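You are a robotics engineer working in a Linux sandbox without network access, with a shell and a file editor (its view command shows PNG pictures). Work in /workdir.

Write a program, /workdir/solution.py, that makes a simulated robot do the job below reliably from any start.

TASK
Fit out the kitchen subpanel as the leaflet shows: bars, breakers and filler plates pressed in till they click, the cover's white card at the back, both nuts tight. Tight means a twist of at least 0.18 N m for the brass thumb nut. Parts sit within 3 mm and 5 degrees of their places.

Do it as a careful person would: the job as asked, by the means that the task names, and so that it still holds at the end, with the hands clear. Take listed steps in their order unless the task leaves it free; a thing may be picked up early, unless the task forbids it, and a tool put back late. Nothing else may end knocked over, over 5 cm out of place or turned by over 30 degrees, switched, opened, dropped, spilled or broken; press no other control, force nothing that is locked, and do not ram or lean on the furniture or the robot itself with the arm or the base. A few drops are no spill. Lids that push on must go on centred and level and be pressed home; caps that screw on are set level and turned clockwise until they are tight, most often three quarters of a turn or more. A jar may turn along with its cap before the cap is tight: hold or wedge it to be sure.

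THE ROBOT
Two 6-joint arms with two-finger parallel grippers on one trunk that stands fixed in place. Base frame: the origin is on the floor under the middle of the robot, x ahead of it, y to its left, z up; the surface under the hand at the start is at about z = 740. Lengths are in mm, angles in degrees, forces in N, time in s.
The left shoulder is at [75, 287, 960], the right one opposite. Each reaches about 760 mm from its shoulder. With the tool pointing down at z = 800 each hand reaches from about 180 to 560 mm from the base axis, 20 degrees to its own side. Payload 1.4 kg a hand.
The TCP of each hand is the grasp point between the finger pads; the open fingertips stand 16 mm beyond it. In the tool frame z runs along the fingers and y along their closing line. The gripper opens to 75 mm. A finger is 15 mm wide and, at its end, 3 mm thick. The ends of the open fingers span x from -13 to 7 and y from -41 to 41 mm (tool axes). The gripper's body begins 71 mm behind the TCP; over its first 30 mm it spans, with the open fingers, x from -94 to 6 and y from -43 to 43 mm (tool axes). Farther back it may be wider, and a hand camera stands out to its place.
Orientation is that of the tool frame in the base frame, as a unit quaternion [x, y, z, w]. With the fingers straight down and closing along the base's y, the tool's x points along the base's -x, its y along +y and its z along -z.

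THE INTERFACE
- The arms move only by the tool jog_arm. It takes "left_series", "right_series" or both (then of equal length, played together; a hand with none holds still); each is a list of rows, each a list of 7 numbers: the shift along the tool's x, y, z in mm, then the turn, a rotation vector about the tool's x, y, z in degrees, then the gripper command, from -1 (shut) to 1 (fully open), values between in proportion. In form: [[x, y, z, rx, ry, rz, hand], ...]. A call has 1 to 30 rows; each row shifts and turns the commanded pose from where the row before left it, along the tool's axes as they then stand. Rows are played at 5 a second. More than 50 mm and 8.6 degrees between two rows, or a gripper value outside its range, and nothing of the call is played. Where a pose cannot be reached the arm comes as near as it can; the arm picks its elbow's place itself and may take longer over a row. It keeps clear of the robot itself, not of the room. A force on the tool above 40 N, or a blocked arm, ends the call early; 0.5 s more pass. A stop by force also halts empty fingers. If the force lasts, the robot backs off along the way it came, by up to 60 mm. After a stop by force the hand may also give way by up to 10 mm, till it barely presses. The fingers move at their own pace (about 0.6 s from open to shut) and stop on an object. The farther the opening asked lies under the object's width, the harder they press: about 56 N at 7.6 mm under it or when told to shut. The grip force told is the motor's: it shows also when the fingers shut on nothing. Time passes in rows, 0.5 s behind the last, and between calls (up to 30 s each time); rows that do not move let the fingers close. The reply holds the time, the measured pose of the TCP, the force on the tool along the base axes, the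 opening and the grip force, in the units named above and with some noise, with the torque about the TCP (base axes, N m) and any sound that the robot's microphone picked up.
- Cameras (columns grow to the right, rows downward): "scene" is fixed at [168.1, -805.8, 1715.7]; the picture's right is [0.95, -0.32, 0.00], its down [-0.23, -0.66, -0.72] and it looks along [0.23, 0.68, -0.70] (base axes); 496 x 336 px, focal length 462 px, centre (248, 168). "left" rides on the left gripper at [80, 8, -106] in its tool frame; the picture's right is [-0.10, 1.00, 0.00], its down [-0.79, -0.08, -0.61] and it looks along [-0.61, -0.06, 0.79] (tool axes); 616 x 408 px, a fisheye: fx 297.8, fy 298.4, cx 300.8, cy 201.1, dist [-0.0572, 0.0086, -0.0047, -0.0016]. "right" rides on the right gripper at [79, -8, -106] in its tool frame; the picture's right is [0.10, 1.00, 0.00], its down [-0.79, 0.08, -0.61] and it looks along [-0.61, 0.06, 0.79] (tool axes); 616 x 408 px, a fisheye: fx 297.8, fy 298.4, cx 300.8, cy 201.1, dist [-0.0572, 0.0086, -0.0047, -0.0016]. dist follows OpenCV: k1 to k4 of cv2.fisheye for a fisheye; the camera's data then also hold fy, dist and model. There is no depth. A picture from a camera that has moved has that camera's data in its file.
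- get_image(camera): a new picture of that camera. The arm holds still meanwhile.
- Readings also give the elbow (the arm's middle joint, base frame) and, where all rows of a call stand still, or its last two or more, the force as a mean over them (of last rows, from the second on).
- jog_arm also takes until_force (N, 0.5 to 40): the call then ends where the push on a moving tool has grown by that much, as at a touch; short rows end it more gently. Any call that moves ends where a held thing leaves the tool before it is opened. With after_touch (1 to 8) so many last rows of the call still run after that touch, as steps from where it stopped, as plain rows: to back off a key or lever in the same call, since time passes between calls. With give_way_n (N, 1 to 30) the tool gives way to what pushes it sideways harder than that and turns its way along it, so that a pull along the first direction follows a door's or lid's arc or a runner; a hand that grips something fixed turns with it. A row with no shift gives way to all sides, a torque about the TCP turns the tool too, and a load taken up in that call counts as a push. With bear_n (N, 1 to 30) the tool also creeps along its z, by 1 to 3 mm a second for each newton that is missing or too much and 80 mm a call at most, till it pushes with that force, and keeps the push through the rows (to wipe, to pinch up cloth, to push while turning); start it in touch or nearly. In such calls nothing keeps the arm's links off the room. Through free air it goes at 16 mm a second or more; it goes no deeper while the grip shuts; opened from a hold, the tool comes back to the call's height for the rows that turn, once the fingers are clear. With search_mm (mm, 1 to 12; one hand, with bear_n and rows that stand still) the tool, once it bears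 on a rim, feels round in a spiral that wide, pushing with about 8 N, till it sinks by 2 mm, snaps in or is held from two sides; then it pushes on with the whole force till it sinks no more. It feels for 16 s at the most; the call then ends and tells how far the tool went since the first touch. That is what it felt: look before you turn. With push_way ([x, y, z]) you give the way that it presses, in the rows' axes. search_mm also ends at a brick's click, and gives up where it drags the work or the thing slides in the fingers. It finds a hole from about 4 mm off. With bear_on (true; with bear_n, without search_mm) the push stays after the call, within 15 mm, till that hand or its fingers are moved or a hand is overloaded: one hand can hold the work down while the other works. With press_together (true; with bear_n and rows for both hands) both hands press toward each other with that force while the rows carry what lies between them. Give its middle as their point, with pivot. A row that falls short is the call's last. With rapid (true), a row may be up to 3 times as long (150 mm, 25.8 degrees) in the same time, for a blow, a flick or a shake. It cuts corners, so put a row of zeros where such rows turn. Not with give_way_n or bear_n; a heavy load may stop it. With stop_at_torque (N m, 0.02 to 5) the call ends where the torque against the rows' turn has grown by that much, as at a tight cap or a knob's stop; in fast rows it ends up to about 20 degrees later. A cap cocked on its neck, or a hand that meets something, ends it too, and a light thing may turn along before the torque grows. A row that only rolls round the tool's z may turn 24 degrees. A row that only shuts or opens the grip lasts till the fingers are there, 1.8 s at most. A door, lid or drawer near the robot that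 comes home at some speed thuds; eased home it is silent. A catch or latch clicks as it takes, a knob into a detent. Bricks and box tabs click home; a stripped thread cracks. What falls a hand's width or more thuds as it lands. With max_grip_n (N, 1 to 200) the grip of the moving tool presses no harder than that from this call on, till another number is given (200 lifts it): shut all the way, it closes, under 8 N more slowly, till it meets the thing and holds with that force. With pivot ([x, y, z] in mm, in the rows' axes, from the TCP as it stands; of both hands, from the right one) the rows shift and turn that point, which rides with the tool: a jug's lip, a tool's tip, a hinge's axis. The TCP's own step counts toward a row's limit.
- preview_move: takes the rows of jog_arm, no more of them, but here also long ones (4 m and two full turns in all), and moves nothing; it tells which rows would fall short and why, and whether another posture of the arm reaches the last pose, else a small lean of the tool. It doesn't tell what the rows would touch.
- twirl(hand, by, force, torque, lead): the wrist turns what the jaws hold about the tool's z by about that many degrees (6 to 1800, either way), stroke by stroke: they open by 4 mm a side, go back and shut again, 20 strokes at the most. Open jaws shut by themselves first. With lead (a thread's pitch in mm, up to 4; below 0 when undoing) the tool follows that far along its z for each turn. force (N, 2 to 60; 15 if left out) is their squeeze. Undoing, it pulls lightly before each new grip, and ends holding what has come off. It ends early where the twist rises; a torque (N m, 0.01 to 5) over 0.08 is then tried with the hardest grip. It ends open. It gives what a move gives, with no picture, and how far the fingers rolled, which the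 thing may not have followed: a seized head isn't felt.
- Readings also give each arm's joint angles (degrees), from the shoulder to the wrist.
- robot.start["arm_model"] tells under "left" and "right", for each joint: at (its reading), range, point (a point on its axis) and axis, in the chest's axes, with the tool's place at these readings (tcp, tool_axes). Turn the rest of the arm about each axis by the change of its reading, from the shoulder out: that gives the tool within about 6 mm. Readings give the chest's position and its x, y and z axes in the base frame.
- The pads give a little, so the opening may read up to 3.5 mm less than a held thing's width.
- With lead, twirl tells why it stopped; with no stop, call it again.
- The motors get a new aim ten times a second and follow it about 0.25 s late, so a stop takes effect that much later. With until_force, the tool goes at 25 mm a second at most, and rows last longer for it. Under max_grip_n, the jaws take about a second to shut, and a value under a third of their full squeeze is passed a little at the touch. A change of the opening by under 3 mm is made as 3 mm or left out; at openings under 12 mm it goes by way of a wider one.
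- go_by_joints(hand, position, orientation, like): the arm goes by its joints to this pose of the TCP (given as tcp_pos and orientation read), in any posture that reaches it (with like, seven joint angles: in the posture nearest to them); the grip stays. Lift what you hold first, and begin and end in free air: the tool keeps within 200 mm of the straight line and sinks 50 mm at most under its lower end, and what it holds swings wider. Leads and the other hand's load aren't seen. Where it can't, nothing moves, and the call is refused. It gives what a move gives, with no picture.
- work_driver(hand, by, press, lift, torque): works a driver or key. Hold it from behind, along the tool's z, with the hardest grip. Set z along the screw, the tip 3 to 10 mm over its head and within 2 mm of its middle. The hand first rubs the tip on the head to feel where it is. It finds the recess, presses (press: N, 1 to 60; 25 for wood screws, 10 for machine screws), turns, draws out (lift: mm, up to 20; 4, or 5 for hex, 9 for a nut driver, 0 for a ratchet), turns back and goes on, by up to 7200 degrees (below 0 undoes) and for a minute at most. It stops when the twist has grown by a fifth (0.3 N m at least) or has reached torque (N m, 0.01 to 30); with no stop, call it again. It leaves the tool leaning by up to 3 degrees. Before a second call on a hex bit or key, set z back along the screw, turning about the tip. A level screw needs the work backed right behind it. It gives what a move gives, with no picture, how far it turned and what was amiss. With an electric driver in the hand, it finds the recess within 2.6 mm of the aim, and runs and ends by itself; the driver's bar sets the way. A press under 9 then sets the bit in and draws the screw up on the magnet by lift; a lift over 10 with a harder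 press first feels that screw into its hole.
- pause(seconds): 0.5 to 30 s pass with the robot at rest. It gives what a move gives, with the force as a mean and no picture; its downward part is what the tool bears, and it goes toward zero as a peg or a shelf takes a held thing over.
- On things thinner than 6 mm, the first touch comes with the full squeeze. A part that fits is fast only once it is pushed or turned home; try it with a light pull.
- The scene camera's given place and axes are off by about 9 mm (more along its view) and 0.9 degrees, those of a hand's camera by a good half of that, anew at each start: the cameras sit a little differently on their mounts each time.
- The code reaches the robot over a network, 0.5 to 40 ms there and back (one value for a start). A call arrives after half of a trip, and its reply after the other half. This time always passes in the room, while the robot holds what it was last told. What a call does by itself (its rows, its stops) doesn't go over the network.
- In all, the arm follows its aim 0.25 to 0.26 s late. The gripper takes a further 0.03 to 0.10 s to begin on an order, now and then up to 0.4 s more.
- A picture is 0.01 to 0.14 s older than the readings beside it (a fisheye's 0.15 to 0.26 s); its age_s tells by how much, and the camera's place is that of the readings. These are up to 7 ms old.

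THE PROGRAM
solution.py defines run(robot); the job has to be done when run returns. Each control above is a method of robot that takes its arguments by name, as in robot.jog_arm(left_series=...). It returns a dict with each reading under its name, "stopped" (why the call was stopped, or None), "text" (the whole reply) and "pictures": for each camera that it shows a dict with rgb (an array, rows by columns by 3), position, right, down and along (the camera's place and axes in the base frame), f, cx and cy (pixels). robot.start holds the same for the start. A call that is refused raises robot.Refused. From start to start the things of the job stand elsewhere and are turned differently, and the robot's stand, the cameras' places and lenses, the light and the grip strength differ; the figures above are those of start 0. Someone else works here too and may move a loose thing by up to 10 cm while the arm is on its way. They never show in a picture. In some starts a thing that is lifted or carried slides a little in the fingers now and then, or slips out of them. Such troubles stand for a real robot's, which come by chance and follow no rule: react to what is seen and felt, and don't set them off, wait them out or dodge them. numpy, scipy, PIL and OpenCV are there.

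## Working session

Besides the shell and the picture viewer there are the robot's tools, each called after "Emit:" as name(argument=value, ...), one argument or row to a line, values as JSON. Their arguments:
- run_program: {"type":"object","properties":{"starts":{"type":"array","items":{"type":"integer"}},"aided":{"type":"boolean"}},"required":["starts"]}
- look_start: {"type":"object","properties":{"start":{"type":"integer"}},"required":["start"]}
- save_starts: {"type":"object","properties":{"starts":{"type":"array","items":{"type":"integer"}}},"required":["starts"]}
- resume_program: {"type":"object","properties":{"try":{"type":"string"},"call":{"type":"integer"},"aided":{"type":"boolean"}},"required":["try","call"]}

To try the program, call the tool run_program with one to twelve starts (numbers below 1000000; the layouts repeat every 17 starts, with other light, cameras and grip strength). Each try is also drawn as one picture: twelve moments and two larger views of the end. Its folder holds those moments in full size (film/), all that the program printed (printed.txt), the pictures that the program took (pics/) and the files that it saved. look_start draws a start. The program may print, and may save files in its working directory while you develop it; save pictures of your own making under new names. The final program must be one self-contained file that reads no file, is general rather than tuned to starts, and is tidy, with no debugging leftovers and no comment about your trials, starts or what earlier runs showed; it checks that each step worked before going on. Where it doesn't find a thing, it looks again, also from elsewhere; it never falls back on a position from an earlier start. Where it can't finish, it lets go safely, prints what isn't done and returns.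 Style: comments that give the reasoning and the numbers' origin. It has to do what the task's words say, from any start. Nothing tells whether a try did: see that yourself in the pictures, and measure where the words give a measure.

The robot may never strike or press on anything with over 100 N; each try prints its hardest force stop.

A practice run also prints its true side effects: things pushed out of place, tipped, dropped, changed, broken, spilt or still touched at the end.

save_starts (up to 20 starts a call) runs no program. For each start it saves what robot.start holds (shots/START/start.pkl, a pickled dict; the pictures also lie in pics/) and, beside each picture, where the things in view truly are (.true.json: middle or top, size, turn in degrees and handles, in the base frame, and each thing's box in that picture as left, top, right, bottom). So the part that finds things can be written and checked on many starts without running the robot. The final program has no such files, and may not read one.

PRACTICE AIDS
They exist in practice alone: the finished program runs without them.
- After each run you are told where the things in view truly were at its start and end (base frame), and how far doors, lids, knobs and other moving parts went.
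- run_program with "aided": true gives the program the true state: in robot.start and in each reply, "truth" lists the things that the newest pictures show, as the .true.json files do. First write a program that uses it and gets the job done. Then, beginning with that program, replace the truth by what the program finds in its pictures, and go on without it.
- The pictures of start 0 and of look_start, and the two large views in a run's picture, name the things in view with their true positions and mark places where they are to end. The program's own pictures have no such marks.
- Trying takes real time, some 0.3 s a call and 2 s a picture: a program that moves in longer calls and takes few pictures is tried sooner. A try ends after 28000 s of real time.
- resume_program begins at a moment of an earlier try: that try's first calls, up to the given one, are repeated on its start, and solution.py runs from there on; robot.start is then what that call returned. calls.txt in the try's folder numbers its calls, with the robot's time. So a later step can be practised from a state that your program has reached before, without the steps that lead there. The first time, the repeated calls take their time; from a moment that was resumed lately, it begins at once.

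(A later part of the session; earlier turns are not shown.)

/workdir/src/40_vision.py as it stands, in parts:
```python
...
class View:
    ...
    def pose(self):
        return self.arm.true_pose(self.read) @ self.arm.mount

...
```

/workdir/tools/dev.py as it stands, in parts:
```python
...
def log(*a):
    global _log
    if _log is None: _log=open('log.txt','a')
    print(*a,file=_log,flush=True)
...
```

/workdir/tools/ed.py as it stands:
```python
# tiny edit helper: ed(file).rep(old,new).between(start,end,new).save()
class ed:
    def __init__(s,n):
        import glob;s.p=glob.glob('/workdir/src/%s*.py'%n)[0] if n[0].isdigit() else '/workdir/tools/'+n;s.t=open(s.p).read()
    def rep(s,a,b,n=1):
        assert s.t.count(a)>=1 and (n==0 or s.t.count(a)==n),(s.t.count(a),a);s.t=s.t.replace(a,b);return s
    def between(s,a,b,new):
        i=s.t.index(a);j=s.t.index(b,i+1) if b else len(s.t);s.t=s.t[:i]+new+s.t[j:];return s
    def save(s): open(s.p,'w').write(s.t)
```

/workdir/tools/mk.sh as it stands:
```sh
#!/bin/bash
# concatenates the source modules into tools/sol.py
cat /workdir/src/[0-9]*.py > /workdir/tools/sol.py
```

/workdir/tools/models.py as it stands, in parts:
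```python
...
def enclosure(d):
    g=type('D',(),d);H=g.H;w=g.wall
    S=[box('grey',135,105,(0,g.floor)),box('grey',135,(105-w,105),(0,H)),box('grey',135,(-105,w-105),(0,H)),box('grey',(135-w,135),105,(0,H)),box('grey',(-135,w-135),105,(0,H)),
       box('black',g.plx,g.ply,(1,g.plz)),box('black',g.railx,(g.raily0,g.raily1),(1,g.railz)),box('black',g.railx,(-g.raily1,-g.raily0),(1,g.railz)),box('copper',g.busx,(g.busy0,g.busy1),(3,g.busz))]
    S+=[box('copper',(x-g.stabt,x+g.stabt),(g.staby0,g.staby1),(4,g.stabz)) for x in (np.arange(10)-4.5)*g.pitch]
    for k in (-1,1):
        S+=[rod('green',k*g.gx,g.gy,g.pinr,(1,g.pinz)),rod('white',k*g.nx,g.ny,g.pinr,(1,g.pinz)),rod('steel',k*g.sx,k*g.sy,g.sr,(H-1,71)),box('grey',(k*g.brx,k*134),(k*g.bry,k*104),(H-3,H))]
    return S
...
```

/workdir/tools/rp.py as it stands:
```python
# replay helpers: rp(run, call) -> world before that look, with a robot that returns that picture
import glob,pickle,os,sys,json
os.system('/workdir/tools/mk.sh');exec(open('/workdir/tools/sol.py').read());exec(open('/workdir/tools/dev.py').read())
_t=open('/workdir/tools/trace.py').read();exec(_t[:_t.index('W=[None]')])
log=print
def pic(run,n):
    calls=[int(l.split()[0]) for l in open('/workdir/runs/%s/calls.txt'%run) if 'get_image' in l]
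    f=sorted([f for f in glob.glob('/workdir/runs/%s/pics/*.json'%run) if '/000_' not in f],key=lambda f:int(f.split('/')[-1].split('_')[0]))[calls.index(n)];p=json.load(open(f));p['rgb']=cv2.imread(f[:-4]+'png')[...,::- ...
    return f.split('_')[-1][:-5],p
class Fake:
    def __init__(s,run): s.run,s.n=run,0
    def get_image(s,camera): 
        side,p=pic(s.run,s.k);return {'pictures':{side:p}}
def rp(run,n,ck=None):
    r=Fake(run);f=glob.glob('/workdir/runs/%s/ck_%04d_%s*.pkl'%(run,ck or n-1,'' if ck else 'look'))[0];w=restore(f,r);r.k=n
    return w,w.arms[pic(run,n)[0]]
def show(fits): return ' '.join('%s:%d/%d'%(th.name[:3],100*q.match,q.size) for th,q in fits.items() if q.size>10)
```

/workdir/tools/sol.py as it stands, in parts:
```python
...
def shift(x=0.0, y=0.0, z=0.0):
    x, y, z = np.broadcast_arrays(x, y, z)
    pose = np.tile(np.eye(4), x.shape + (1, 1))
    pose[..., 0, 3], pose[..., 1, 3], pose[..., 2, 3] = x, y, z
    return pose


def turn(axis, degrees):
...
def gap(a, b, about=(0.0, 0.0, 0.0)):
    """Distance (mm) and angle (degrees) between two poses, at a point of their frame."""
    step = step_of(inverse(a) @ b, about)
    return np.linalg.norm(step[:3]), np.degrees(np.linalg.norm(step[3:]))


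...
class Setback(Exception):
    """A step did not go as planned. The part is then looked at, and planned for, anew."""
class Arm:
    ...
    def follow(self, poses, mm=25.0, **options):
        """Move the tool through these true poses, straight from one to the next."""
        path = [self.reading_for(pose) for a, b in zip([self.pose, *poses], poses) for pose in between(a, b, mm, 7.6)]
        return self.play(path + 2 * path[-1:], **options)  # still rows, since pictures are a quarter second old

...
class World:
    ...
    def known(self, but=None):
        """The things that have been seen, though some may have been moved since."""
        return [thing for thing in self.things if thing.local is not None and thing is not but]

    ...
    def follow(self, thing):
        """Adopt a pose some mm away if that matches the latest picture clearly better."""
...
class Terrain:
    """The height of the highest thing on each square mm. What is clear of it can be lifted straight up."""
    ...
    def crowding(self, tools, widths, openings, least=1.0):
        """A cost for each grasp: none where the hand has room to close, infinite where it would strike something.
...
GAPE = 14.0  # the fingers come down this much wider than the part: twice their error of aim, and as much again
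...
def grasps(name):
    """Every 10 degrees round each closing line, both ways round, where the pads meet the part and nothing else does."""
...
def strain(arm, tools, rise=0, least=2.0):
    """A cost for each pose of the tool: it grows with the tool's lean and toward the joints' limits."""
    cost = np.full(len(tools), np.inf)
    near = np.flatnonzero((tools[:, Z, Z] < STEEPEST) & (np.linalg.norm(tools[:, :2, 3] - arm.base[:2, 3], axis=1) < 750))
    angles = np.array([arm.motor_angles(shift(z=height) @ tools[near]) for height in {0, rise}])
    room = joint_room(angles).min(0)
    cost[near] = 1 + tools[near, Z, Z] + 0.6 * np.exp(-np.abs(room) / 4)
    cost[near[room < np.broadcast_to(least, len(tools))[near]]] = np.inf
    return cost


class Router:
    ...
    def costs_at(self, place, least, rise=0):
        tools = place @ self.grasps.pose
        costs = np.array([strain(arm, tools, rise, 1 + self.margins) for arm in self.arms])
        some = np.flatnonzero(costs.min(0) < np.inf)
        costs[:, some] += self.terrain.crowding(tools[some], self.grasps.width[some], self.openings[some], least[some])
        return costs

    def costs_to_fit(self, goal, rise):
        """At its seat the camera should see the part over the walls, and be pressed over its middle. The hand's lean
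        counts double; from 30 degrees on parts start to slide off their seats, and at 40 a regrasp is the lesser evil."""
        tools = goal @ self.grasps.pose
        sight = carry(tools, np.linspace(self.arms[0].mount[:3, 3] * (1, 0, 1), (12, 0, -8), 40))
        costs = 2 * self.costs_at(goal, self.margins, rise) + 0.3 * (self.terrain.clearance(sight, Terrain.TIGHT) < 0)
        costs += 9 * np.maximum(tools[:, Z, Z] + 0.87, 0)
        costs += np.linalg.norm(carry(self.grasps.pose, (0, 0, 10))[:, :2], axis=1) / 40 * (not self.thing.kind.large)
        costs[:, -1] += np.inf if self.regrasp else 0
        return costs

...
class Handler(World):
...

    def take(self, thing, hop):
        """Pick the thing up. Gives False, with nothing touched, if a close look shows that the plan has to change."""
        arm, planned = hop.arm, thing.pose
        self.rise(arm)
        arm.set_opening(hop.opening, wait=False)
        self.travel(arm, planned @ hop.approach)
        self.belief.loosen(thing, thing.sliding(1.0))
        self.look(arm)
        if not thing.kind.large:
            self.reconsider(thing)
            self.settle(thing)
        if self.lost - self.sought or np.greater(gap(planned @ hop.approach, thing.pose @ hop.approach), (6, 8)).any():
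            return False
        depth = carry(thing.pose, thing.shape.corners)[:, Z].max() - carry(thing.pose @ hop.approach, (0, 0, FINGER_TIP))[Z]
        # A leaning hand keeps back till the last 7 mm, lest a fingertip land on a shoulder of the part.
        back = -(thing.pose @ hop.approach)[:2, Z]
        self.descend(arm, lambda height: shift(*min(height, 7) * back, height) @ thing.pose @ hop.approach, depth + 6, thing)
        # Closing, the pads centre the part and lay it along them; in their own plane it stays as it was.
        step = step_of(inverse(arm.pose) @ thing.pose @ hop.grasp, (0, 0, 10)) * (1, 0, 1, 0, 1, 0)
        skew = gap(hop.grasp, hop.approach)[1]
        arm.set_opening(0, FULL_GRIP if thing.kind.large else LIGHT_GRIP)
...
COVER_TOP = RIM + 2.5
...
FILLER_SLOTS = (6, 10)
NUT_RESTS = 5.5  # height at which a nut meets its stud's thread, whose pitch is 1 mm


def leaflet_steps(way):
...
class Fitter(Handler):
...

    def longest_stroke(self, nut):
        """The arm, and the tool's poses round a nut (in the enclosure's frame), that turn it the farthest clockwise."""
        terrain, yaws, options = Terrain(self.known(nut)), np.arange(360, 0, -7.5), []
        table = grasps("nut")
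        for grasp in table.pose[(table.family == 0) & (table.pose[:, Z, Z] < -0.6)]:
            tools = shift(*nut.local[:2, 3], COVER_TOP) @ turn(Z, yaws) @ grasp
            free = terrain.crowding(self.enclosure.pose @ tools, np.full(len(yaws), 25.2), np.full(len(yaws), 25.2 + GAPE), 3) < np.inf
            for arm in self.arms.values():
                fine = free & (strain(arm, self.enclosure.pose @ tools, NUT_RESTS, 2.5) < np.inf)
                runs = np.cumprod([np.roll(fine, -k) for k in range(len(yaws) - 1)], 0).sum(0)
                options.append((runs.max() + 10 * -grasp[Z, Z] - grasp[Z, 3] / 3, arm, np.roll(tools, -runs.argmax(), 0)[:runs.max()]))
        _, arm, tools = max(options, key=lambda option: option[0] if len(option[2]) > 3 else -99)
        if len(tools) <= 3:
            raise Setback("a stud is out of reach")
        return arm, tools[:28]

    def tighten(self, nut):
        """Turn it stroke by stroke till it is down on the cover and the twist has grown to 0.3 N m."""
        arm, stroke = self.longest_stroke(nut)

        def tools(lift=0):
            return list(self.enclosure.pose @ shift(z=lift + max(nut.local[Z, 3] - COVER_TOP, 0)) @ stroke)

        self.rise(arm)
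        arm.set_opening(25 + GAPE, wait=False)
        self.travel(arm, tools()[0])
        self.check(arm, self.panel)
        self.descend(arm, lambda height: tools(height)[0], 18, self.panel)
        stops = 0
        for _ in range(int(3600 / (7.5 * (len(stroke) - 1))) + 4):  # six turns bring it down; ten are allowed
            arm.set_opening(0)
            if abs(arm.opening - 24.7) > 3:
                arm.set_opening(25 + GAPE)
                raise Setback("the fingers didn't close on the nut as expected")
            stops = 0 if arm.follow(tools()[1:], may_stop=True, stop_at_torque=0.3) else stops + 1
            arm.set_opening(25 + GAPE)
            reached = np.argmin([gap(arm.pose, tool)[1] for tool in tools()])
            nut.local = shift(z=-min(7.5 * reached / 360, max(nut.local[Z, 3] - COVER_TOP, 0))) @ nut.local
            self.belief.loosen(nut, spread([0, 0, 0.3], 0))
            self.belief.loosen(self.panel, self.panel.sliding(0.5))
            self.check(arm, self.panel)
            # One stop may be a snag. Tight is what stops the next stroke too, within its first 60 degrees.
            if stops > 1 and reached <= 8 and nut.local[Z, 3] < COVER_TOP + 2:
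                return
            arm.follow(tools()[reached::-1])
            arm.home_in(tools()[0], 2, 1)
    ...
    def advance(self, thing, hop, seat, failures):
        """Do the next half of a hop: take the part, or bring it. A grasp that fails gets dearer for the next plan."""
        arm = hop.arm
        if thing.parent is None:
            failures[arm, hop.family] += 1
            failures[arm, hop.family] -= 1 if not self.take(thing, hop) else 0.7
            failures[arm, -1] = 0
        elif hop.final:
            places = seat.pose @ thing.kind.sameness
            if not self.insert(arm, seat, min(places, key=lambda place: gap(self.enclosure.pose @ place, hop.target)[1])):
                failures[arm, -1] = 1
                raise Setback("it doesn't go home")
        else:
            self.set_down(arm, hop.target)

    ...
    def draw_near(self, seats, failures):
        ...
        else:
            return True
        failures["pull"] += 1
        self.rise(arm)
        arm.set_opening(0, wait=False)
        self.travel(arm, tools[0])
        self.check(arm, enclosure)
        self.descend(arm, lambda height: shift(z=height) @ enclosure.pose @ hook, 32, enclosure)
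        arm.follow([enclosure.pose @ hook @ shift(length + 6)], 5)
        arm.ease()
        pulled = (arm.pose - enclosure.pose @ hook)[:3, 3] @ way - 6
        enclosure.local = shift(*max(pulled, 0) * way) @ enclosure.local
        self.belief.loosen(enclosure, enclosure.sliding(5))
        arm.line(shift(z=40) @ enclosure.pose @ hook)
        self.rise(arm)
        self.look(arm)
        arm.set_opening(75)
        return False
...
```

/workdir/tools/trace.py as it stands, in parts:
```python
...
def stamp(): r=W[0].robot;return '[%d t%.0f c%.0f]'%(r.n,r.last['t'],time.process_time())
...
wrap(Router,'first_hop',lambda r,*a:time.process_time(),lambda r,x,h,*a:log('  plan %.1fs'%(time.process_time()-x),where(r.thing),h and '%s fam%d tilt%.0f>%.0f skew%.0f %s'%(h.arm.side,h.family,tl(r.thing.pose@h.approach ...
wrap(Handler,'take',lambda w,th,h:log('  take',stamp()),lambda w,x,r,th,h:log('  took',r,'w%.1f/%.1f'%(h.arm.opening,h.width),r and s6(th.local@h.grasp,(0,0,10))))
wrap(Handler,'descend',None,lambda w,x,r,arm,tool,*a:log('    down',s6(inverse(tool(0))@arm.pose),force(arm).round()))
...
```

```bash
cd /workdir/tools; python3 - <<'E'
from ed import ed
ed('80').rep('''    cost[near] = 1 + tools[near, Z, Z] + 0.6 * np.exp(-np.abs(room) / 4)
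''','''    straight = np.maximum(-49 - angles[..., 2].min(0), 0)  # degrees by which the elbow is too straight to be steady
    cost[near] = 1 + tools[near, Z, Z] + 0.6 * np.exp(-np.abs(room) / 4) + straight / 6
''').rep('''        costs = 2 * self.costs_at(goal, self.margins, rise) + 0.3''','''        # A filler held a little too deep can be let go just short of home and pressed in with the fingertips.
        margins = self.margins - 1.5 * (self.grasps.family < 0) * (self.thing.name == "filler")
        costs = 2 * self.costs_at(goal, margins, rise) + 0.3''').save()
ed('85').rep('''    def take(self, thing, hop):
        """Pick the thing up. Gives False, with nothing touched, if a close look shows that the plan has to change."""''',
'''    def take(self, thing, hop, heeded):
        """Pick the thing up. Gives False, with nothing touched, if a close look shows that it has shifted,
        or that one of the heeded things is gone, which may now be in the way."""''').rep(
'''        if self.lost - self.sought or np.greater(gap(planned @ hop.approach, thing.pose @ hop.approach), (6, 8)).any():
''','''        shifted = np.greater(gap(planned @ hop.approach, thing.pose @ hop.approach), (6, 8)).any()
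        if shifted or set(heeded) & self.lost - self.sought:
''').save()
ed('90').rep('''            failures[arm, hop.family] -= 1 if not self.take(thing, hop) else 0.7
''','''            taken = self.take(thing, hop, self.things if failures["change"] < 2 else [thing])
            failures[arm, hop.family] -= 0.7 if taken else 1
            failures["change"] += not taken
''').rep('''        arm.follow([enclosure.pose @ hook @ shift(length + 6)], 5)
''','''        for _ in range(6):  # the wrist gives way by 6 mm for each newton, and each further move adds to the pull
            if gap(arm.pose, enclosure.pose @ hook @ shift(length + 6))[0] > 6:
                arm.follow([enclosure.pose @ hook @ shift(length + 6)], 5)
''').between("    def longest_stroke(","    def tighten(",'''    def longest_stroke(self, nut):
        """The arm, and the tool's poses round a nut (in the enclosure's frame), that turn it the farthest clockwise."""
        terrain, yaws, table = Terrain(self.known(nut)), np.arange(360, 0, -STROKE_STEP), grasps("nut")
        closed = np.full(len(yaws), NUT_WIDTH)
        # It keeps 4 degrees from the joints' limits if that leaves a stroke of 100 degrees; else any stroke has to do.
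        for room, shortest in ((4, 14), (2.5, 4)):
            options = []
            for grasp in table.pose[(table.family == 0) & (table.pose[:, Z, Z] < -0.6)]:
                tools = shift(*nut.local[:2, 3], COVER_TOP) @ turn(Z, yaws) @ grasp
                free = terrain.crowding(self.enclosure.pose @ tools, closed, closed + GAPE, 3) < np.inf
                for arm in self.arms.values():
                    fine = free & (strain(arm, self.enclosure.pose @ tools, NUT_RESTS, room) < np.inf)
                    runs = np.cumprod([np.roll(fine, -k) for k in range(len(yaws) - 1)], 0).sum(0)
                    if runs.max() >= shortest:  # an upright hand and a deep grip count too
                        merit = runs.max() - 10 * grasp[Z, Z] - grasp[Z, 3] / 3
                        options.append((merit, arm, np.roll(tools, -runs.argmax(), 0)[:min(runs.max(), 28)]))
            if options:
                return max(options, key=lambda option: option[0])[1:]
        raise Setback("a stud is out of reach")

''').rep('''NUT_RESTS = 5.5  # height at which a nut meets its stud's thread, whose pitch is 1 mm
''','''NUT_RESTS = 5.5  # height at which a nut meets its stud's thread, whose pitch is 1 mm
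NUT_WIDTH, STROKE_STEP = 25.2, 7.5  # mm; degrees of turn in a row, which may have 8.6
''').rep("25 + GAPE","NUT_WIDTH + GAPE",0).rep("abs(arm.opening - 24.7) > 3","abs(arm.opening + 0.5 - NUT_WIDTH) > 3").rep("(7.5 * (len(stroke)","(STROKE_STEP * (len(stroke)").rep("min(7.5 * reached","min(STROKE_STEP * reached").save()
ed('trace.py').rep("lambda w,th,h:log('  take',stamp()),lambda w,x,r,th,h:","lambda w,th,h,*a:log('  take',stamp()),lambda w,x,r,th,h,*a:").save()
E
cat /tmp/r1.txt /tmp/r2.txt
```

```text
(no output)
```

```bash
cd /workdir/tools; sed -i 's/set(heeded) & self.lost - self.sought/set(heeded) \& (self.lost - self.sought)/' ../src/85_handle.py; sleep 560; cat /tmp/r1.txt /tmp/r2.txt
```

```text
0 48s 
1 49s 
2 47s  | cover [13. -0.  0.] tilt 0/0
3 43s 
4 43s  | filler [ 1. -1.  0.] tilt 15/0
5 46s 
6 46s 
7 43s 
8 41s 
030_start30 51s 
030_start31 48s 
030_start17 45s 
029_start9 45s 
9 54s 
10 42s 
11 55s  | cover [-12.   2.   0.] tilt 0/0
12 41s 
13 42s  | cover [-8.  2. -0.] tilt 0/0
14 48s 
15 44s 
16 40s  | cover [-11.   1.   0.] tilt 0/0
030_start20 44s 
030_start23 45s 
030_start25 45s 
029_start13 47s  | filler [4. 0. 3.] tilt 163/0 | filler [4. 0. 2.] tilt 163/0
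029_start15 42s 
```

```bash
cd /workdir; sleep 60; tail -2 /tmp/r1.txt /tmp/r2.txt; pkill -f t57.py; tools/mk.sh; cp tools/sol.py solution.py; python3 -c "exec(open('solution.py').read())"; rm -rf src_bak6; cp -r src src_bak6
```

```text
tail: option used in invalid context -- 2
```

Emit:
run_program(
  starts=[34,47],
)

```text
start 34: the program ran to its end; ended at 1698 s after 1055 calls; force stops 2, the hardest at 40 N; side effects: none; picture: runs/031_start34/film.png
truly, at the start (base frame, mm): subpanel enclosure middle [463.0, 160.0, 775.0], turned -96.0 degrees; subpanel cover middle [539.0, 494.0, 753.0], turned 90.0 degrees; black double breaker middle [361.0, -59.0, 782.0], turned -7.0 degrees; red single breaker middle [448.0, -66.0, 782.0], turned 87.0 degrees; red single breaker middle [404.0, -184.0, 782.0], turned -91.0 degrees; yellow single breaker middle [515.0, -160.0, 782.0], turned -91.0 degrees; blue single breaker middle [405.0, -129.0, 782.0], turned -91.0 degrees; green single breaker middle [516.0, -107.0, 782.0], turned -91.0 degrees; blue single breaker middle [403.0, -239.0, 782.0], turned -91.0 degrees; white neutral bar middle [591.0, -107.0, 761.0], turned -91.0 degrees; green ground bar middle [628.0, -214.0, 761.0], turned -91.0 degrees; white filler plate middle [505.0, -207.0, 756.0], turned -91.0 degrees; white filler plate middle [504.0, -257.0, 756.0], turned -91.0 degrees; brass thumb nut middle [580.0, -249.0, 757.0], turned -91.0 degrees; brass thumb nut middle [691.0, 27.0, 748.0], turned -166.0 degrees; breaker carrier middle [500.0, -152.0, 748.0], turned -91.0 degrees
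truly, at the end (base frame, mm): subpanel enclosure middle [464.0, 160.0, 775.0], turned -96.0 degrees; subpanel cover middle [464.0, 161.0, 808.0], turned -96.0 degrees; black double breaker middle [471.0, 236.0, 782.0], turned -96.0 degrees; red single breaker middle [468.0, 207.0, 782.0], turned -96.0 degrees; red single breaker middle [467.0, 188.0, 782.0], turned -96.0 degrees; yellow single breaker middle [465.0, 170.0, 782.0], turned -96.0 degrees; blue single breaker middle [461.0, 132.0, 782.0], turned -96.0 degrees; green single breaker middle [459.0, 113.0, 782.0], turned -96.0 degrees; blue single breaker middle [457.0, 94.0, 782.0], turned -96.0 degrees; white filler plate middle [463.0, 151.0, 799.0], turned 85.0 degrees; white filler plate middle [455.0, 76.0, 799.0], turned -97.0 degrees; brass thumb nut middle [396.0, 280.0, 805.0], turned -173.0 degrees; brass thumb nut middle [531.0, 40.0, 805.0], turned -140.0 degrees; breaker carrier middle [500.0, -152.0, 748.0], turned -91.0 degrees
Setback: the nut isn't where it was
Setback: the nut isn't where it was
Setback: stopped in row 3 (left hand): the force on the tool passed its limit at 40 N (the readings are from after the stop); the commanded pose is now the measured one
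Setback: no way to fetch the nut
Setback: the nut isn't where it was
Setback: stopped in row 4 (left hand): the force on the tool passed its limit at 40 N (the readings are from after the stop); the commanded pose is now the measured one
Setback: no way to bring a nut to its place
The subpanel is fitted out.

start 47: the program ran to its end; ended at 1893 s after 1163 calls; force stops 0; side effects: none; picture: runs/031_start47/film.png
truly, at the start (base frame, mm): subpanel enclosure middle [511.0, 234.0, 775.0], turned -86.0 degrees; subpanel cover middle [453.0, 597.0, 753.0], turned 74.0 degrees; black double breaker middle [324.0, 84.0, 763.0], turned 124.0 degrees; red single breaker middle [505.0, 33.0, 782.0], turned -90.0 degrees; red single breaker middle [395.0, -100.0, 782.0], turned -90.0 degrees; yellow single breaker middle [505.0, -73.0, 782.0], turned -90.0 degrees; blue single breaker middle [395.0, -45.0, 782.0], turned -90.0 degrees; green single breaker middle [505.0, -20.0, 782.0], turned -90.0 degrees; blue single breaker middle [395.0, -155.0, 782.0], turned -90.0 degrees; white neutral bar middle [580.0, -18.0, 761.0], turned -90.0 degrees; green ground bar middle [671.0, -96.0, 753.0], turned -134.0 degrees; white filler plate middle [497.0, -120.0, 756.0], turned -90.0 degrees; white filler plate middle [497.0, -170.0, 756.0], turned -90.0 degrees; brass thumb nut middle [563.0, -156.0, 757.0], turned 138.0 degrees; brass thumb nut middle [683.0, 152.0, 748.0], turned -107.0 degrees; breaker carrier middle [490.0, -65.0, 748.0], turned -90.0 degrees
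truly, at the end (base frame, mm): subpanel enclosure middle [469.0, 230.0, 775.0], turned -86.0 degrees; subpanel cover middle [469.0, 230.0, 808.0], turned -85.0 degrees; red single breaker middle [465.0, 277.0, 781.0], turned -86.0 degrees; red single breaker middle [467.0, 258.0, 782.0], turned -86.0 degrees; yellow single breaker middle [468.0, 239.0, 782.0], turned -85.0 degrees; blue single breaker middle [471.0, 201.0, 782.0], turned -85.0 degrees; green single breaker middle [473.0, 182.0, 782.0], turned -86.0 degrees; blue single breaker middle [474.0, 163.0, 782.0], turned -86.0 degrees; white filler plate middle [470.0, 221.0, 799.0], turned 94.0 degrees; white filler plate middle [476.0, 145.0, 799.0], turned -86.0 degrees; brass thumb nut middle [557.0, 124.0, 805.0], turned -159.0 degrees; brass thumb nut middle [380.0, 335.0, 805.0], turned -18.0 degrees
Setback: stopped in row 5 (left hand): the arm was blocked (hand on something outside); the commanded pose is now the measured one
Setback: the neutral bar slipped out of the fingers
Setback: no way to bring a ground bar to its place
Setback: no way to bring a ground bar to its place
Setback: no way to bring a ground bar to its place
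Setback: no way to bring a ground bar to its place
Setback: the ground bar isn't where it was
Setback: no way to bring a nut to its place
The subpanel is fitted out.
```

View /workdir/runs/031_start47/film.png

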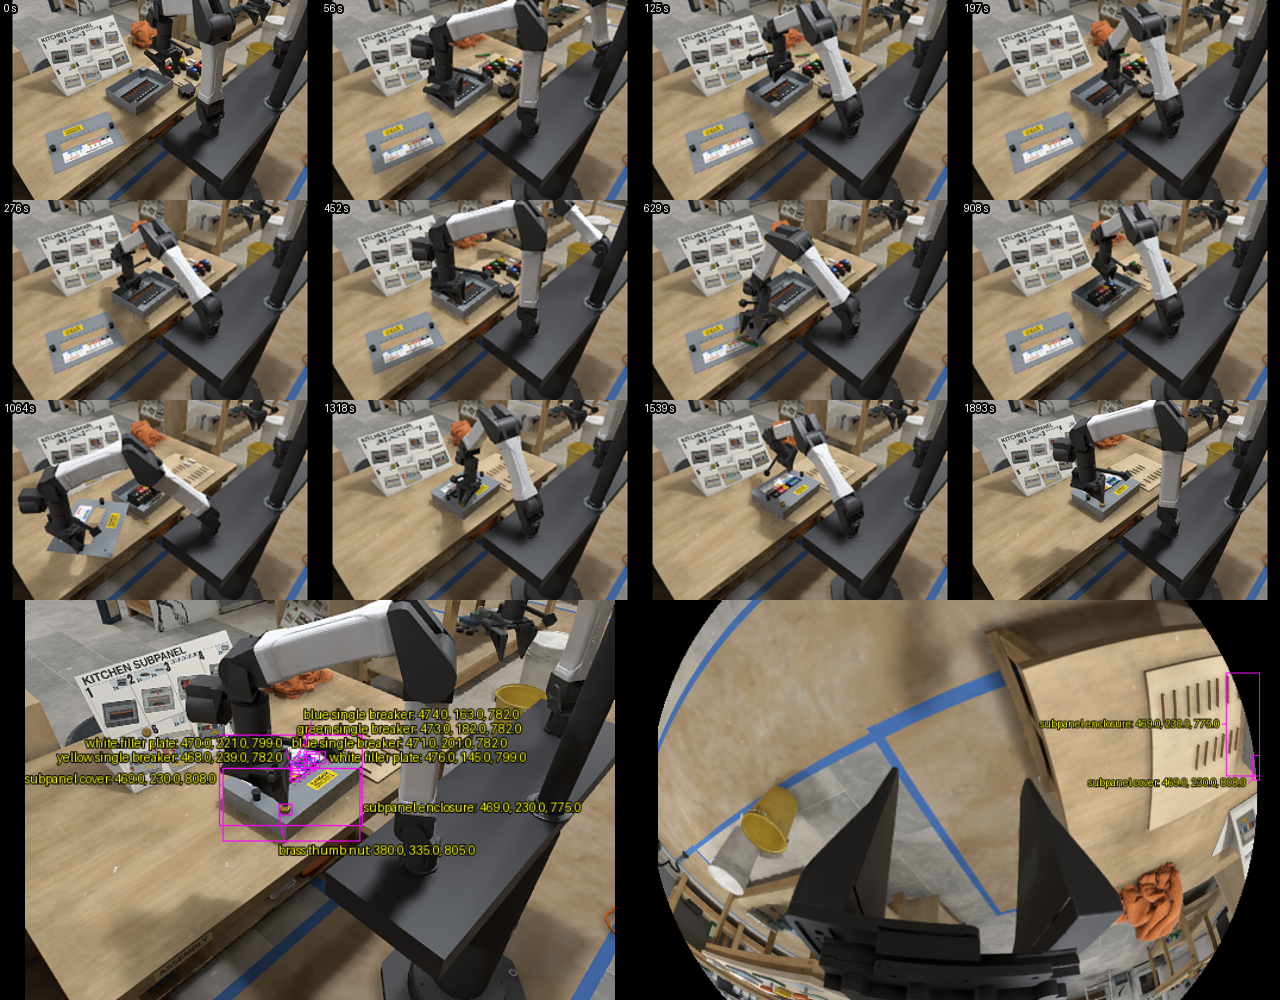

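```bash
cd /workdir; ls runs/031_start47 runs/031_start47/film; grep -n -i "stop\|snap\|thud" runs/031_start34/calls.txt | cut -c1-200 | head; head -5 runs/031_start34/calls.txt | cut -c1-300
```

```text
runs/031_start47:
calls.txt
film
film.png
pics
printed.txt
solution.py

runs/031_start47/film:
00_0s.png
01_56s.png
02_125s.png
03_197s.png
04_276s.png
05_452s.png
06_629s.png
07_908s.png
08_1064s.png
09_1318s.png
10_1539s.png
11_1893s.png
1 2.4 s jog_arm
2 4.9 s jog_arm
3 5.0 s get_image
4 8.8 s jog_arm
5 8.8 s get_image
```

```bash
cd /workdir; awk '{l=length($0); if(l>120)a++; if(l>125)b++; if(l>130)c++} END{print a,b,c}' tools/sol.py; sed -n 1,74p src/10_geometry.py; sed -n 41,100p src/20_shapes.py; cat src/30_models.py; python3 -m pyflakes tools/sol.py 2>&1 | head
```

```text
87 36 16
import collections
import functools
import itertools
import re

import cv2
import numpy as np
from scipy.spatial import ConvexHull
from scipy.spatial.transform import Rotation

# ---------------------------------------------------------------------------------------------
# Poses (4 x 4 matrices, mm and degrees; most helpers take stacks of them as well)
# ---------------------------------------------------------------------------------------------

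X, Y, Z = 0, 1, 2
TABLE = 740.0  # height of the bench top in the base frame, from the robot's description


def shift(x=0.0, y=0.0, z=0.0):
    x, y, z = np.broadcast_arrays(x, y, z)
    pose = np.tile(np.eye(4), x.shape + (1, 1))
    pose[..., 0, 3], pose[..., 1, 3], pose[..., 2, 3] = x, y, z
    return pose


def turn(axis, degrees):
    angle = np.radians(degrees)
    i, j = (axis + 1) % 3, (axis + 2) % 3
    pose = np.tile(np.eye(4), np.shape(angle) + (1, 1))
    pose[..., i, i] = pose[..., j, j] = np.cos(angle)
    pose[..., j, i] = np.sin(angle)
    pose[..., i, j] = -pose[..., j, i]
    return pose


def make_pose(rotation, position):
    pose = shift(*np.moveaxis(position, -1, 0))
    pose[..., :3, :3] = rotation
    return pose


def inverse(pose):
    result = pose.copy()
    result[..., :3, :3] = np.swapaxes(pose[..., :3, :3], -1, -2)
    result[..., :3, 3:] = -result[..., :3, :3] @ pose[..., :3, 3:]
    return result


def carry(pose, points):
    """Points of a frame (n x 3, or a single one) in the frame that the pose is given in."""
    points = np.asarray(points)
    if points.ndim == 1:
        return pose[..., :3, :3] @ points + pose[..., :3, 3]
    return points @ np.swapaxes(pose[..., :3, :3], -1, -2) + pose[..., None, :3, 3]


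def nudge(step, about=(0.0, 0.0, 0.0)):
    """The motion made of a shift step[:3] and a turn step[3:] (radians) round a point."""
    rotation = Rotation.from_rotvec(step[..., 3:].reshape(-1, 3)).as_matrix().reshape(*step.shape[:-1], 3, 3)
    return make_pose(rotation, step[..., :3] + about - rotation @ about)


def step_of(motion, about=(0.0, 0.0, 0.0)):
    """The inverse of nudge."""
    return np.r_[carry(motion, about) - about, Rotation.from_matrix(motion[:3, :3]).as_rotvec()]


def gap(a, b, about=(0.0, 0.0, 0.0)):
    """Distance (mm) and angle (degrees) between two poses, at a point of their frame."""
    step = step_of(inverse(a) @ b, about)
    return np.linalg.norm(step[:3]), np.degrees(np.linalg.norm(step[3:]))


def between(start, end, mm, degrees):
        self.planes = np.vstack(planes).astype(np.float32)
        self.plane_solid = np.repeat(np.arange(len(solids)), [len(p) for p in planes])
        self.first_plane = np.searchsorted(self.plane_solid, np.arange(len(solids)))
        samples = np.array(samples)
        self.ends, self.along = samples[:, :2].astype(int), samples[:, 2:3]
        starts, ends = self.corners[self.ends.T]
        points = starts + self.along * (ends - starts)
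        outside = self.distance(points) > -0.03
        self.ends, self.along = self.ends[outside], self.along[outside]
        self.points, self.tangents = points[outside], unit(ends - starts)[outside]
        self.normals = samples[outside, 3:].reshape(-1, 2, 3)
        self.low, self.high = self.corners.min(0), self.corners.max(0)
        self.middle = (self.low + self.high) / 2
        self.radius = np.linalg.norm(self.corners - self.middle, axis=1).max()

    def distance(self, points):
        """Signed distance of points from the shape (on the short side near its edges)."""
        heights = self.planes[:, :3] @ points.T.astype(np.float32) + self.planes[:, 3:]
        return np.maximum.reduceat(heights, self.first_plane).min(0)

    def cast(self, origin, rays):
        """Depth, material and normal where rays from one origin first meet the shape."""
        slope = self.planes[:, :3] @ rays.T.astype(np.float32)
        slope[slope == 0] = 1e-9
        depth = -(self.planes @ np.append(origin, 1).astype(np.float32))[:, None] / slope
        entry = np.where(slope < 0, depth, np.float32(-1e9))
        near = np.maximum.reduceat(entry, self.first_plane)
        far = np.minimum.reduceat(np.where(slope > 0, depth, np.float32(1e9)), self.first_plane)
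        near[(near > far) | (near < 0)] = np.inf
        solid = near.argmin(0)
        face = np.where(self.plane_solid[:, None] == solid, entry, np.float32(-2e9)).argmax(0)
        return near.min(0), self.materials[solid], self.planes[face, :3]


class Body:
    """A shape at a pose."""

    def __init__(self, shape, pose):
        self.shape, self.pose = shape, pose


def cast(origin, rays, bodies):
    """Depth, index of the body, material and normal of the first hit of each ray."""
    depth, index = np.full(len(rays), 1e6), np.full(len(rays), -1)
    material, normal = np.full(len(rays), ANY), np.zeros((len(rays), 3))
    for number, body in enumerate(bodies):
        pose = body.pose
        middle = carry(pose, body.shape.middle) - origin
        tangent = middle @ middle - body.shape.radius**2
        near = np.arange(len(rays)) if tangent < 0 else np.flatnonzero(rays @ middle > np.sqrt(tangent))
        for first in range(0, len(near), 3000):  # in batches, which keeps the arrays small
            some = near[first:first + 3000]
            hit, stuff, facing = body.shape.cast(carry(inverse(pose), origin), rays[some] @ pose[:3, :3])
            nearer = hit < depth[some]
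            some = some[nearer]
            depth[some], index[some], material[some] = hit[nearer], number, stuff[nearer]
            normal[some] = facing[nearer] @ pose[:3, :3].T
    return depth, index, material, normal


# The kit's parts, measured in hand-camera pictures. Each frame has z up from the foot; in the
# enclosure and the cover x runs from slot 1 to slot 10 and y points to the back (the bus side).

SLOT_PITCH = 19.0
STUD = np.array([112.0, 80.0])  # one stud stands here, the other opposite
RIM = 55.5  # height of the enclosure's wall
BOARD = 9.0  # thickness of the carrier's board


def enclosure_solids():
    solids = [box(GREY, 135, 105, (0, 2)), box(BLACK, 98.3, 39.5, (1, 8.5)), box(COPPER, 94.5, (16, 34.5), (3, 9.3))]
    for k in (-1, 1):
        solids += [
            box(GREY, 135, (103 * k, 105 * k), (0, RIM)),
            box(GREY, (133 * k, 135 * k), 105, (0, RIM)),
            box(ANY, 135.02, (104.9 * k, 105.02 * k), (0.02, RIM - 0.02)),  # outside, the walls mirror the bench
            box(ANY, (134.9 * k, 135.02 * k), 105.02, (0.02, RIM - 0.02)),
            box(GREY, (100 * k, 134 * k), (68.5 * k, 104 * k), (RIM - 3, RIM)),
            box(BLACK, 98.5, (39.7 * k, 43.3 * k), (1, 14.5)),
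            rod(GREEN, 40 * k, -66, 1.8, (1, 9.7)),
            rod(WHITE, 56 * k, 66, 1.8, (1, 9.7)),
            rod(STEEL, *(STUD * k), 3, (RIM - 1, 71)),
        ]
    stabs = (np.arange(10) - 4.5) * SLOT_PITCH
    return solids + [box(COPPER, (x - 0.8, x + 0.8), (18.4, 32), (4, 17.7)) for x in stabs]


def cover_solids():
    sheet = (0, 2.5)
    solids = [box(WHITE, 95.2, (34.2, 83), (1, 2.6)), box(YELLOW, (-10, 70), (-87, -53), (1, 2.6))]
    for k in (-1, 1):
        solids += [
            box(GREY, 139, (22 * k, 109 * k), sheet),
            box(GREY, (95.3 * k, 139 * k), 109, sheet),
            rod(BLACK, 120 * k, 0, 8.6, (1, 23), 16),
            rod(BLACK, 120 * k, 0, 10.6, (22, 26), 16),
            rod(ANY, *(STUD * k), 4, (-0.05, 2.55), 12),  # a hole, drawn as a patch of unknown colour
        ]
    return solids


def breaker_solids(colour, poles):
    half = poles * SLOT_PITCH / 2 - 0.7
    solids = [
        box(BLACK, half, 38, (0, 43.8)),
        box(colour, half + 0.05, 20.9, (43, 57.6)),
        box(colour, half - 3.2, (3.3, 10.7), (57, 67)),
    ]
    for x in (np.arange(poles) - (poles - 1) / 2) * SLOT_PITCH:
        solids += [rod(BRASS, x, -29.2, 3.7, (43, 44.8)), box(BRASS, (x - 3.8, x + 3.8), (-38.1, -37), (25, 36.6))]
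    return solids


def bar_solids(colour, metal, hole):
    return [
        box(colour, hole + 7, 8, (0, 7.6)),
        box(colour, hole - 8.1, 7.75, (1, 13.4)),
        box(metal, hole - 10.2, 6.1, (12, 23.5)),
        *[rod(ANY, k * hole, 0, 2.65, (-0.05, 7.65)) for k in (-1, 1)],
    ]


def bar_screws(hole, count):
    return [rod(STEEL, (hole - 10.6) * (2 * k + 1 - count) / count, 0, 2.5, (23, 28.5), 6) for k in range(count)]


def filler_solids():
    return [box(WHITE, 8.8, 24.4, (7, 15)), box(WHITE, 8, 21, (0, 8))]


def nut_solids():
    return [rod(BRASS, 0, 0, 8.5, (0, 7), 16), rod(BRASS, 0, 0, 12.6, (6, 16), 24), rod(BLACK, 0, 0, 2.9, (-0.05, 16.05))]


CELLS = np.array([(-95, 88), (-95, 20), (-95, -35), (-95, -90), (15, 98), (15, 45), (15, -8)])  # the carrier's, for breakers


def carrier_solids():
    solids = [box(PLY, 155, 125, (0, BOARD))]
    for (x, y), half in zip(CELLS, [21.5] + 6 * [12]):
        solids += [box(PLY, (x - 25, x + 25), (rib - 1.5, rib + 1.5), (1, 17)) for rib in (y - half, y + half)]
    return solids


def leaflet_solids():
    """An A3 card that leans back over its flat foot."""
    return [(WHITE, carry(turn(Y, 27.5), box(WHITE, (0, 2), 210, (0, 297))[1])), box(WHITE, (2, 140), 210, (-1, 1))]


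# A finger's cross-sections in the tool frame (z, x from, x to, y from, y to; y from its pad),
# measured in side views of one hand by the other: a wedge whose back slopes away from the camera.
FINGER = np.array([
    [15.3, -4.8, 6.0, 0, 2.75], [0.3, -18.2, 6.15, 0, 5.3], [-11.4, -28.5, 6.3, 0.7, 7.25],
    [-29.7, -44.9, 6.45, 1.9, 14.65], [-45, -58.5, 6.6, 2.8, 20.8], [-52, -94, 6.6, 4, 23], [-71, -94, 6.6, 4, 23],
])
FINGER_TIP = FINGER[0, 0]


def finger_solids(sign):
    rings = [[(x, sign * y, row[0]) for x in row[1:3] for y in row[3:]] for row in FINGER]
    return [(BLACK, np.array(a + b)) for a, b in zip(rings, rings[1:])]


FINGERS = {sign: Shape(finger_solids(sign), 3.0) for sign in (-1, 1)}
PALM = Shape([
    box(BLACK, (-94, 6), 43, (-101, -71)),
    rod(BLACK, -44, 0, 30, (-200, -100)),
    box(BLACK, (-15, 70), 14, (-135, -115)),  # the camera's stalk
    box(BLACK, (70, 98), 20, (-138, -116)),  # its body
    box(BLACK, (72, 88), 16, (-116, -102)),  # its lens
], 8.0)
SHOULDER_PLATE = Shape([box(BLACK, (-50, 174), 434, (790, 852))])  # the trunk's top, which both arms stand on


def finger_poses(opening):
    return [(FINGERS[sign], shift(y=sign * opening / 2)) for sign in (-1, 1)]
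python3.13: No module named pyflakes
```

```bash
cd /workdir; sed -n 126,230p src/40_vision.py; cat src/50_belief.py; cat tools/dev.py | head -30
```

```text
        self.jacobian = np.hstack([self.pull, np.cross(shape.points[self.samples] - shape.middle, self.pull)])

    def scan(self, reach):
        """Offsets across the edges, every half pixel, how edge-like (0 to 1) each is, and its exact place."""
        offsets = np.arange(-reach - 1, reach + 1.1, 0.5)
        line = self.pixels[:, None] + offsets[:, None] * self.across[:, None]
        along = self.across[:, None, ::-1] * (-1, 1)
        colours = sum(cv2.remap(self.view.image, (line + k * along).astype(np.float32), None, cv2.INTER_LINEAR,
                                borderMode=cv2.BORDER_REPLICATE) for k in (-1, 0, 1)) / 3
        slope = np.linalg.norm(colours[:, 2:] - colours[:, :-2], axis=2)
        before, slope, after = slope[:, :-2], slope[:, 1:-1], slope[:, 2:]
        offsets, line = offsets[2:-2], line[:, 2:-2]
        places = offsets + 0.25 * (before - after) / np.minimum(before - 2 * slope + after, -1e-6)
        strength = slope**2 / (slope**2 + 50) * ((slope >= before) & (slope > after))  # grain gives slopes up to 4
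        sides = [self.view.cells(line + side * self.across[:, None]) for side in (-2, 2)]

        def fit(materials):
            return sum(np.float32(self.view.scores[(*cells, stuff[:, None])]) for cells, stuff in zip(sides, materials))

        shaded = np.where(self.depth < 220, IN_SHADE[self.materials], self.materials)  # so near, the hand's shadow may fall
        right, wrong = (np.maximum(fit(self.materials[::way]), fit(shaded[::way]) - 0.5) for way in (1, -1))
        strength *= np.exp(0.17 * right + 0.3 * np.clip(right - wrong, -3, 0))
        return offsets, strength, places


def search_step(jacobian, trust, offsets, strength, cover):
    """The step that lays the most edge points on edges, by sampling ever closer round the best."""
    random = np.random.default_rng(1)
    root, weight = np.linalg.cholesky(cover), trust * min(0.5, 120 / trust.sum())
    pixels, centre, scatter = jacobian @ root, np.zeros(6), 1.4 * np.eye(6)
    for _ in range(7):
        blur = max(0.7, 0.25 * np.sqrt(np.mean(np.sum((pixels @ scatter) ** 2, 1))))
        table = blur_peaks(strength, blur)
        trials = centre + random.standard_normal((500, 6)) @ scatter.T
        trials[0] = centre
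        columns = np.clip(np.rint((trials @ pixels.T - offsets[0]) * 2).astype(int), 0, len(offsets) - 1)
        worth = table[np.arange(len(trust)), columns] @ weight - 0.25 * np.sum(trials**2, 1)
        best = trials[np.argsort(-worth)[:20]]
        centre, scatter = best.mean(0), np.linalg.cholesky(1.5 * np.cov(best.T) + 1e-6 * np.eye(6))
    return root @ centre


def blur_peaks(strength, blur):
    """Each peak widened to a tent of its own height, falling to nothing over about 2.5 blurs."""
    table, fall = strength.copy(), np.exp(-0.35 / blur)
    for k in range(1, table.shape[1]):
        np.maximum(table[:, k], fall * table[:, k - 1], out=table[:, k])
        np.maximum(table[:, -k - 1], fall * table[:, -k], out=table[:, -k - 1])
    return table


class Fit:
    """A body laid onto the edges of a picture, starting from a pose whose error has a known covariance.

    step is the correction in the body's frame; information and pull are the normal equations that
    the picture adds; match is the share of the expected edges that were found, and size their number.
    """

    def __init__(self, view, body, others, cover, sift=None):
        self.step, self.match, self.size = np.zeros(6), 0.0, 0.0
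        self.information, self.pull = np.zeros((6, 6)), np.zeros(6)
        stiffness, doubt = np.linalg.inv(cover), cover
        for _ in range(4):
            edges = Edges(view, Body(body.shape, body.pose @ nudge(self.step, body.shape.middle)), others)
            if sift:
                edges.trust *= sift(edges)
            if edges.trust.sum() < 4:
                self.match = self.size = 0.0
                return
            scatter = np.sqrt(np.einsum("ni,ij,nj->n", edges.jacobian, doubt, edges.jacobian))
            offsets, strength, places = edges.scan(int(np.clip(3 * np.percentile(scatter, 80) + 2, 4, 26)))
            step = np.zeros(6)
            if np.percentile(scatter, 80) > 1.0:
                step = search_step(edges.jacobian, edges.trust, offsets, strength, doubt)
            step = self.refine(edges, strength, places, step, stiffness)
            self.step = step_of(nudge(self.step) @ nudge(step))
            self.edges = edges
            if np.percentile(np.abs(edges.jacobian @ step), 90) < 1.0:
                break
            doubt = np.linalg.inv(stiffness + self.information / 30)
        self.surprise = self.step @ stiffness @ self.step

    def refine(self, edges, strength, places, step, stiffness):
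        jacobian, rows = edges.jacobian, np.arange(len(strength))
        # The points of one edge share its error (0.2 px, and 0.2 mm in the model), so an edge counts as two.
        variance = 0.2**2 + (0.2 * edges.view.focal[0] / edges.depth) ** 2
        for width in (1.6, 1.2, 0.9, 0.7, 0.6, 0.6):
            off = places - (jacobian @ step)[:, None]
            nearest = (strength / (1 + (off / width / 1.5) ** 2)).argmax(1)
            found, off = strength[rows, nearest], off[rows, nearest]
            weight = edges.trust * found / (1 + (off / width) ** 2) ** 2
            weight /= 0.3**2 + variance * np.bincount(edges.line, weight)[edges.line] / 2
            self.information = jacobian.T @ (jacobian * weight[:, None])
            self.pull = jacobian.T @ (weight * off) + self.information @ (self.step + step)
            step = np.linalg.solve(self.information + stiffness, self.pull) - self.step
        self.size = edges.trust.sum()
        self.match = edges.trust @ (found / (1 + (off / 1.2) ** 4)) / self.size
        self.off, self.weight = off, weight
        return step


# ---------------------------------------------------------------------------------------------
# What is known: one Kalman filter over the arms' errors and the poses of all things
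# ---------------------------------------------------------------------------------------------


class Belief:
    """Joint covariance of its members' errors. Each member keeps its own estimate and can correct it."""

    def __init__(self):
        self.cover, self.members = np.zeros((0, 0)), []

    def join(self, member, cover):
        member.block = slice(len(self.cover), len(self.cover) + len(cover))
        self.cover = np.pad(self.cover, (0, len(cover)))
        self.cover[member.block, member.block] = cover
        self.members.append(member)

    def snapshot(self):
        return self.cover.copy(), [dict(vars(member)) for member in self.members]

    def restore(self, snapshot):
        self.cover = snapshot[0].copy()
        for member, state in zip(self.members, snapshot[1]):
            vars(member).update(state)

    def rows(self, member, matrix):
        """A matrix over one member's errors, widened to all errors."""
        wide = np.zeros((len(matrix), len(self.cover)))
        wide[:, member.block] = matrix
        return wide

    def redefine(self, member, rows, noise):
        """The member's errors become these combinations of all errors, plus new noise."""
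        self.cover[member.block] = rows @ self.cover
        self.cover[:, member.block] = self.cover @ rows.T
        self.loosen(member, noise)

    def loosen(self, member, noise):
        self.cover[member.block, member.block] += noise

    def doubt(self, rows):
        return rows @ self.cover @ rows.T

    def update(self, rows, information, pull):
        """Take in a measurement of rows @ errors, given by its normal equations."""
        shared = self.cover @ rows.T
        gain = shared @ np.linalg.inv(np.eye(len(rows)) + information @ rows @ shared)
        self.cover -= gain @ information @ shared.T
        self.cover = (self.cover + self.cover.T) / 2
        correction = gain @ pull
        for member in self.members:
            member.correct(correction[member.block])

    def measure(self, rows, values, deviations):
        information = np.diag(1 / np.broadcast_to(deviations, len(rows)) ** 2)
        self.update(rows, information, information @ values)


class Thing:
    """A thing of the job. It rests in the room, or rides on a parent: an arm or another thing."""

    def __init__(self, belief, name, kind):
        self.belief, self.name, self.kind, self.shape = belief, name, kind, kind.shape
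        self.parent, self.local = None, None  # no pose until it is found
        self.as_gripped = None  # where it sat in the hand at the first look
        belief.join(self, np.eye(6))

    @property
    def pose(self):
        return self.local if self.parent is None else self.parent.pose @ self.local

    @property
    def root(self):
        return self.parent.root if isinstance(self.parent, Thing) else self

    @property
    def middle(self):
        return carry(self.pose, self.shape.middle)

    def correct(self, step):
        if self.local is not None:
            self.local = self.local @ nudge(step, self.shape.middle)

    def twist_map(self, about):
        return twist_map(self.pose @ shift(*self.shape.middle), about)

    def twist_rows(self, about):
        """How the errors move the thing, as a step round a base point."""
        rows = self.belief.rows(self, self.twist_map(about))
        return rows if self.parent is None else rows + self.parent.twist_rows(about)

    def rows_from(self, other):
        """How the errors move the thing, in its own frame, as seen from an arm or another thing."""
        middle = self.middle
        rows = self.twist_rows(middle) - (0 if other is None else other.twist_rows(middle))
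        return np.linalg.solve(self.twist_map(middle), rows)

    def doubt_in(self, frame, cover):
        """A covariance of steps in the axes of any frame, as one of the thing's own errors."""
        rows = np.linalg.solve(self.twist_map(frame[:3, 3]), twist_map(frame, frame[:3, 3]))
        return rows @ cover @ rows.T

    def sliding(self, mm):
        """The covariance of a slide by about so much: between the pads if a hand holds it, else over the ground."""
        degrees = np.degrees(mm / self.shape.radius)
        if self.root.parent is None:
            return self.doubt_in(shift(*self.middle), spread([mm, mm, mm / 10], [degrees / 10, degrees / 10, degrees]))
        if self.kind.large:  # its weight also tips it across the pads
            return self.doubt_in(self.parent.pose, spread(mm, 2 * mm))
        return self.doubt_in(self.parent.pose @ shift(z=10), spread([mm, 0.4, mm], [0.7, 1.3 * mm, 0.7]))

    def put(self, local, parent, cover):
        """Start anew from this pose."""
        self.local, self.parent = local, parent
        self.belief.redefine(self, self.belief.rows(self, np.zeros((6, 6))), cover)

    def hand_over(self, parent, noise):
        """From now on it rides on another parent (None: it rests)."""
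        self.belief.redefine(self, self.rows_from(parent), noise)
        self.local = self.pose if parent is None else inverse(parent.pose) @ self.pose
        self.parent = parent

    def nearest_rest(self):
        """Of its poses at rest on the ground, the one that has it most nearly the same way up."""
        return self.kind.all_rests[(self.kind.all_rests[:, Z, :3] @ self.pose[Z, :3]).round(3).argmax()]

    def lay(self, rest, floor):
        """It is known to lie flat on a floor of that height, the same way up as in this pose."""
        rows, up = self.twist_rows(self.middle), self.pose[:3, :3] @ rest[Z, :3]
        drop = self.middle[Z] - floor - carry(rest, self.shape.middle)[Z]
        self.belief.measure(rows[2:5], [-drop, up[Y], -up[X]], [0.2, 0.004, 0.004])


import sys,os,pickle,time,traceback,resource
sys.path.insert(0,'/workdir/tools')
np.set_printoptions(precision=1,suppress=True,linewidth=190)
TN={'subpanel enclosure':'enclosure','subpanel cover':'cover','breaker carrier':'carrier','black double breaker':'black breaker','white neutral bar':'neutral bar','green ground bar':'ground bar','white filler plate':'filler','brass thumb nut':'nut'}
def tname(n): return TN.get(n,n.replace(' single',''))
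_log=None
def log(*a):
    global _log
    if _log is None: _log=open('log.txt','a')
    print(*a,file=_log,flush=True)
def draw(w,view,z=2,things=None,fits=None):
    im=cv2.resize(view.image[...,::-1],None,fx=z,fy=z,interpolation=cv2.INTER_CUBIC)
    im=(255*(np.clip(im,0,255)/255.)**.8).astype(np.uint8);cam=inverse(view.pose)
    B={t:Body(t.shape,cam@t.pose) for t in w.found()}
    for t in things or w.found():
        e=Edges(view,B[t],[b for o,b in B.items() if o is not t]+view.fingers(),3000)
        for x,y in np.rint((e.pixels+.5)*z-.5).astype(int): im[y:y+(z+1)//2,x:x+(z+1)//2]=(255,0,255)
    return im
def s6(T,about=(0,0,0)):
    d=step_of(T,np.array(about,float));d[3:]*=57.3;return d
def tl(T): return np.degrees(np.arccos(np.clip(-T[2,2],-1,1)))
```

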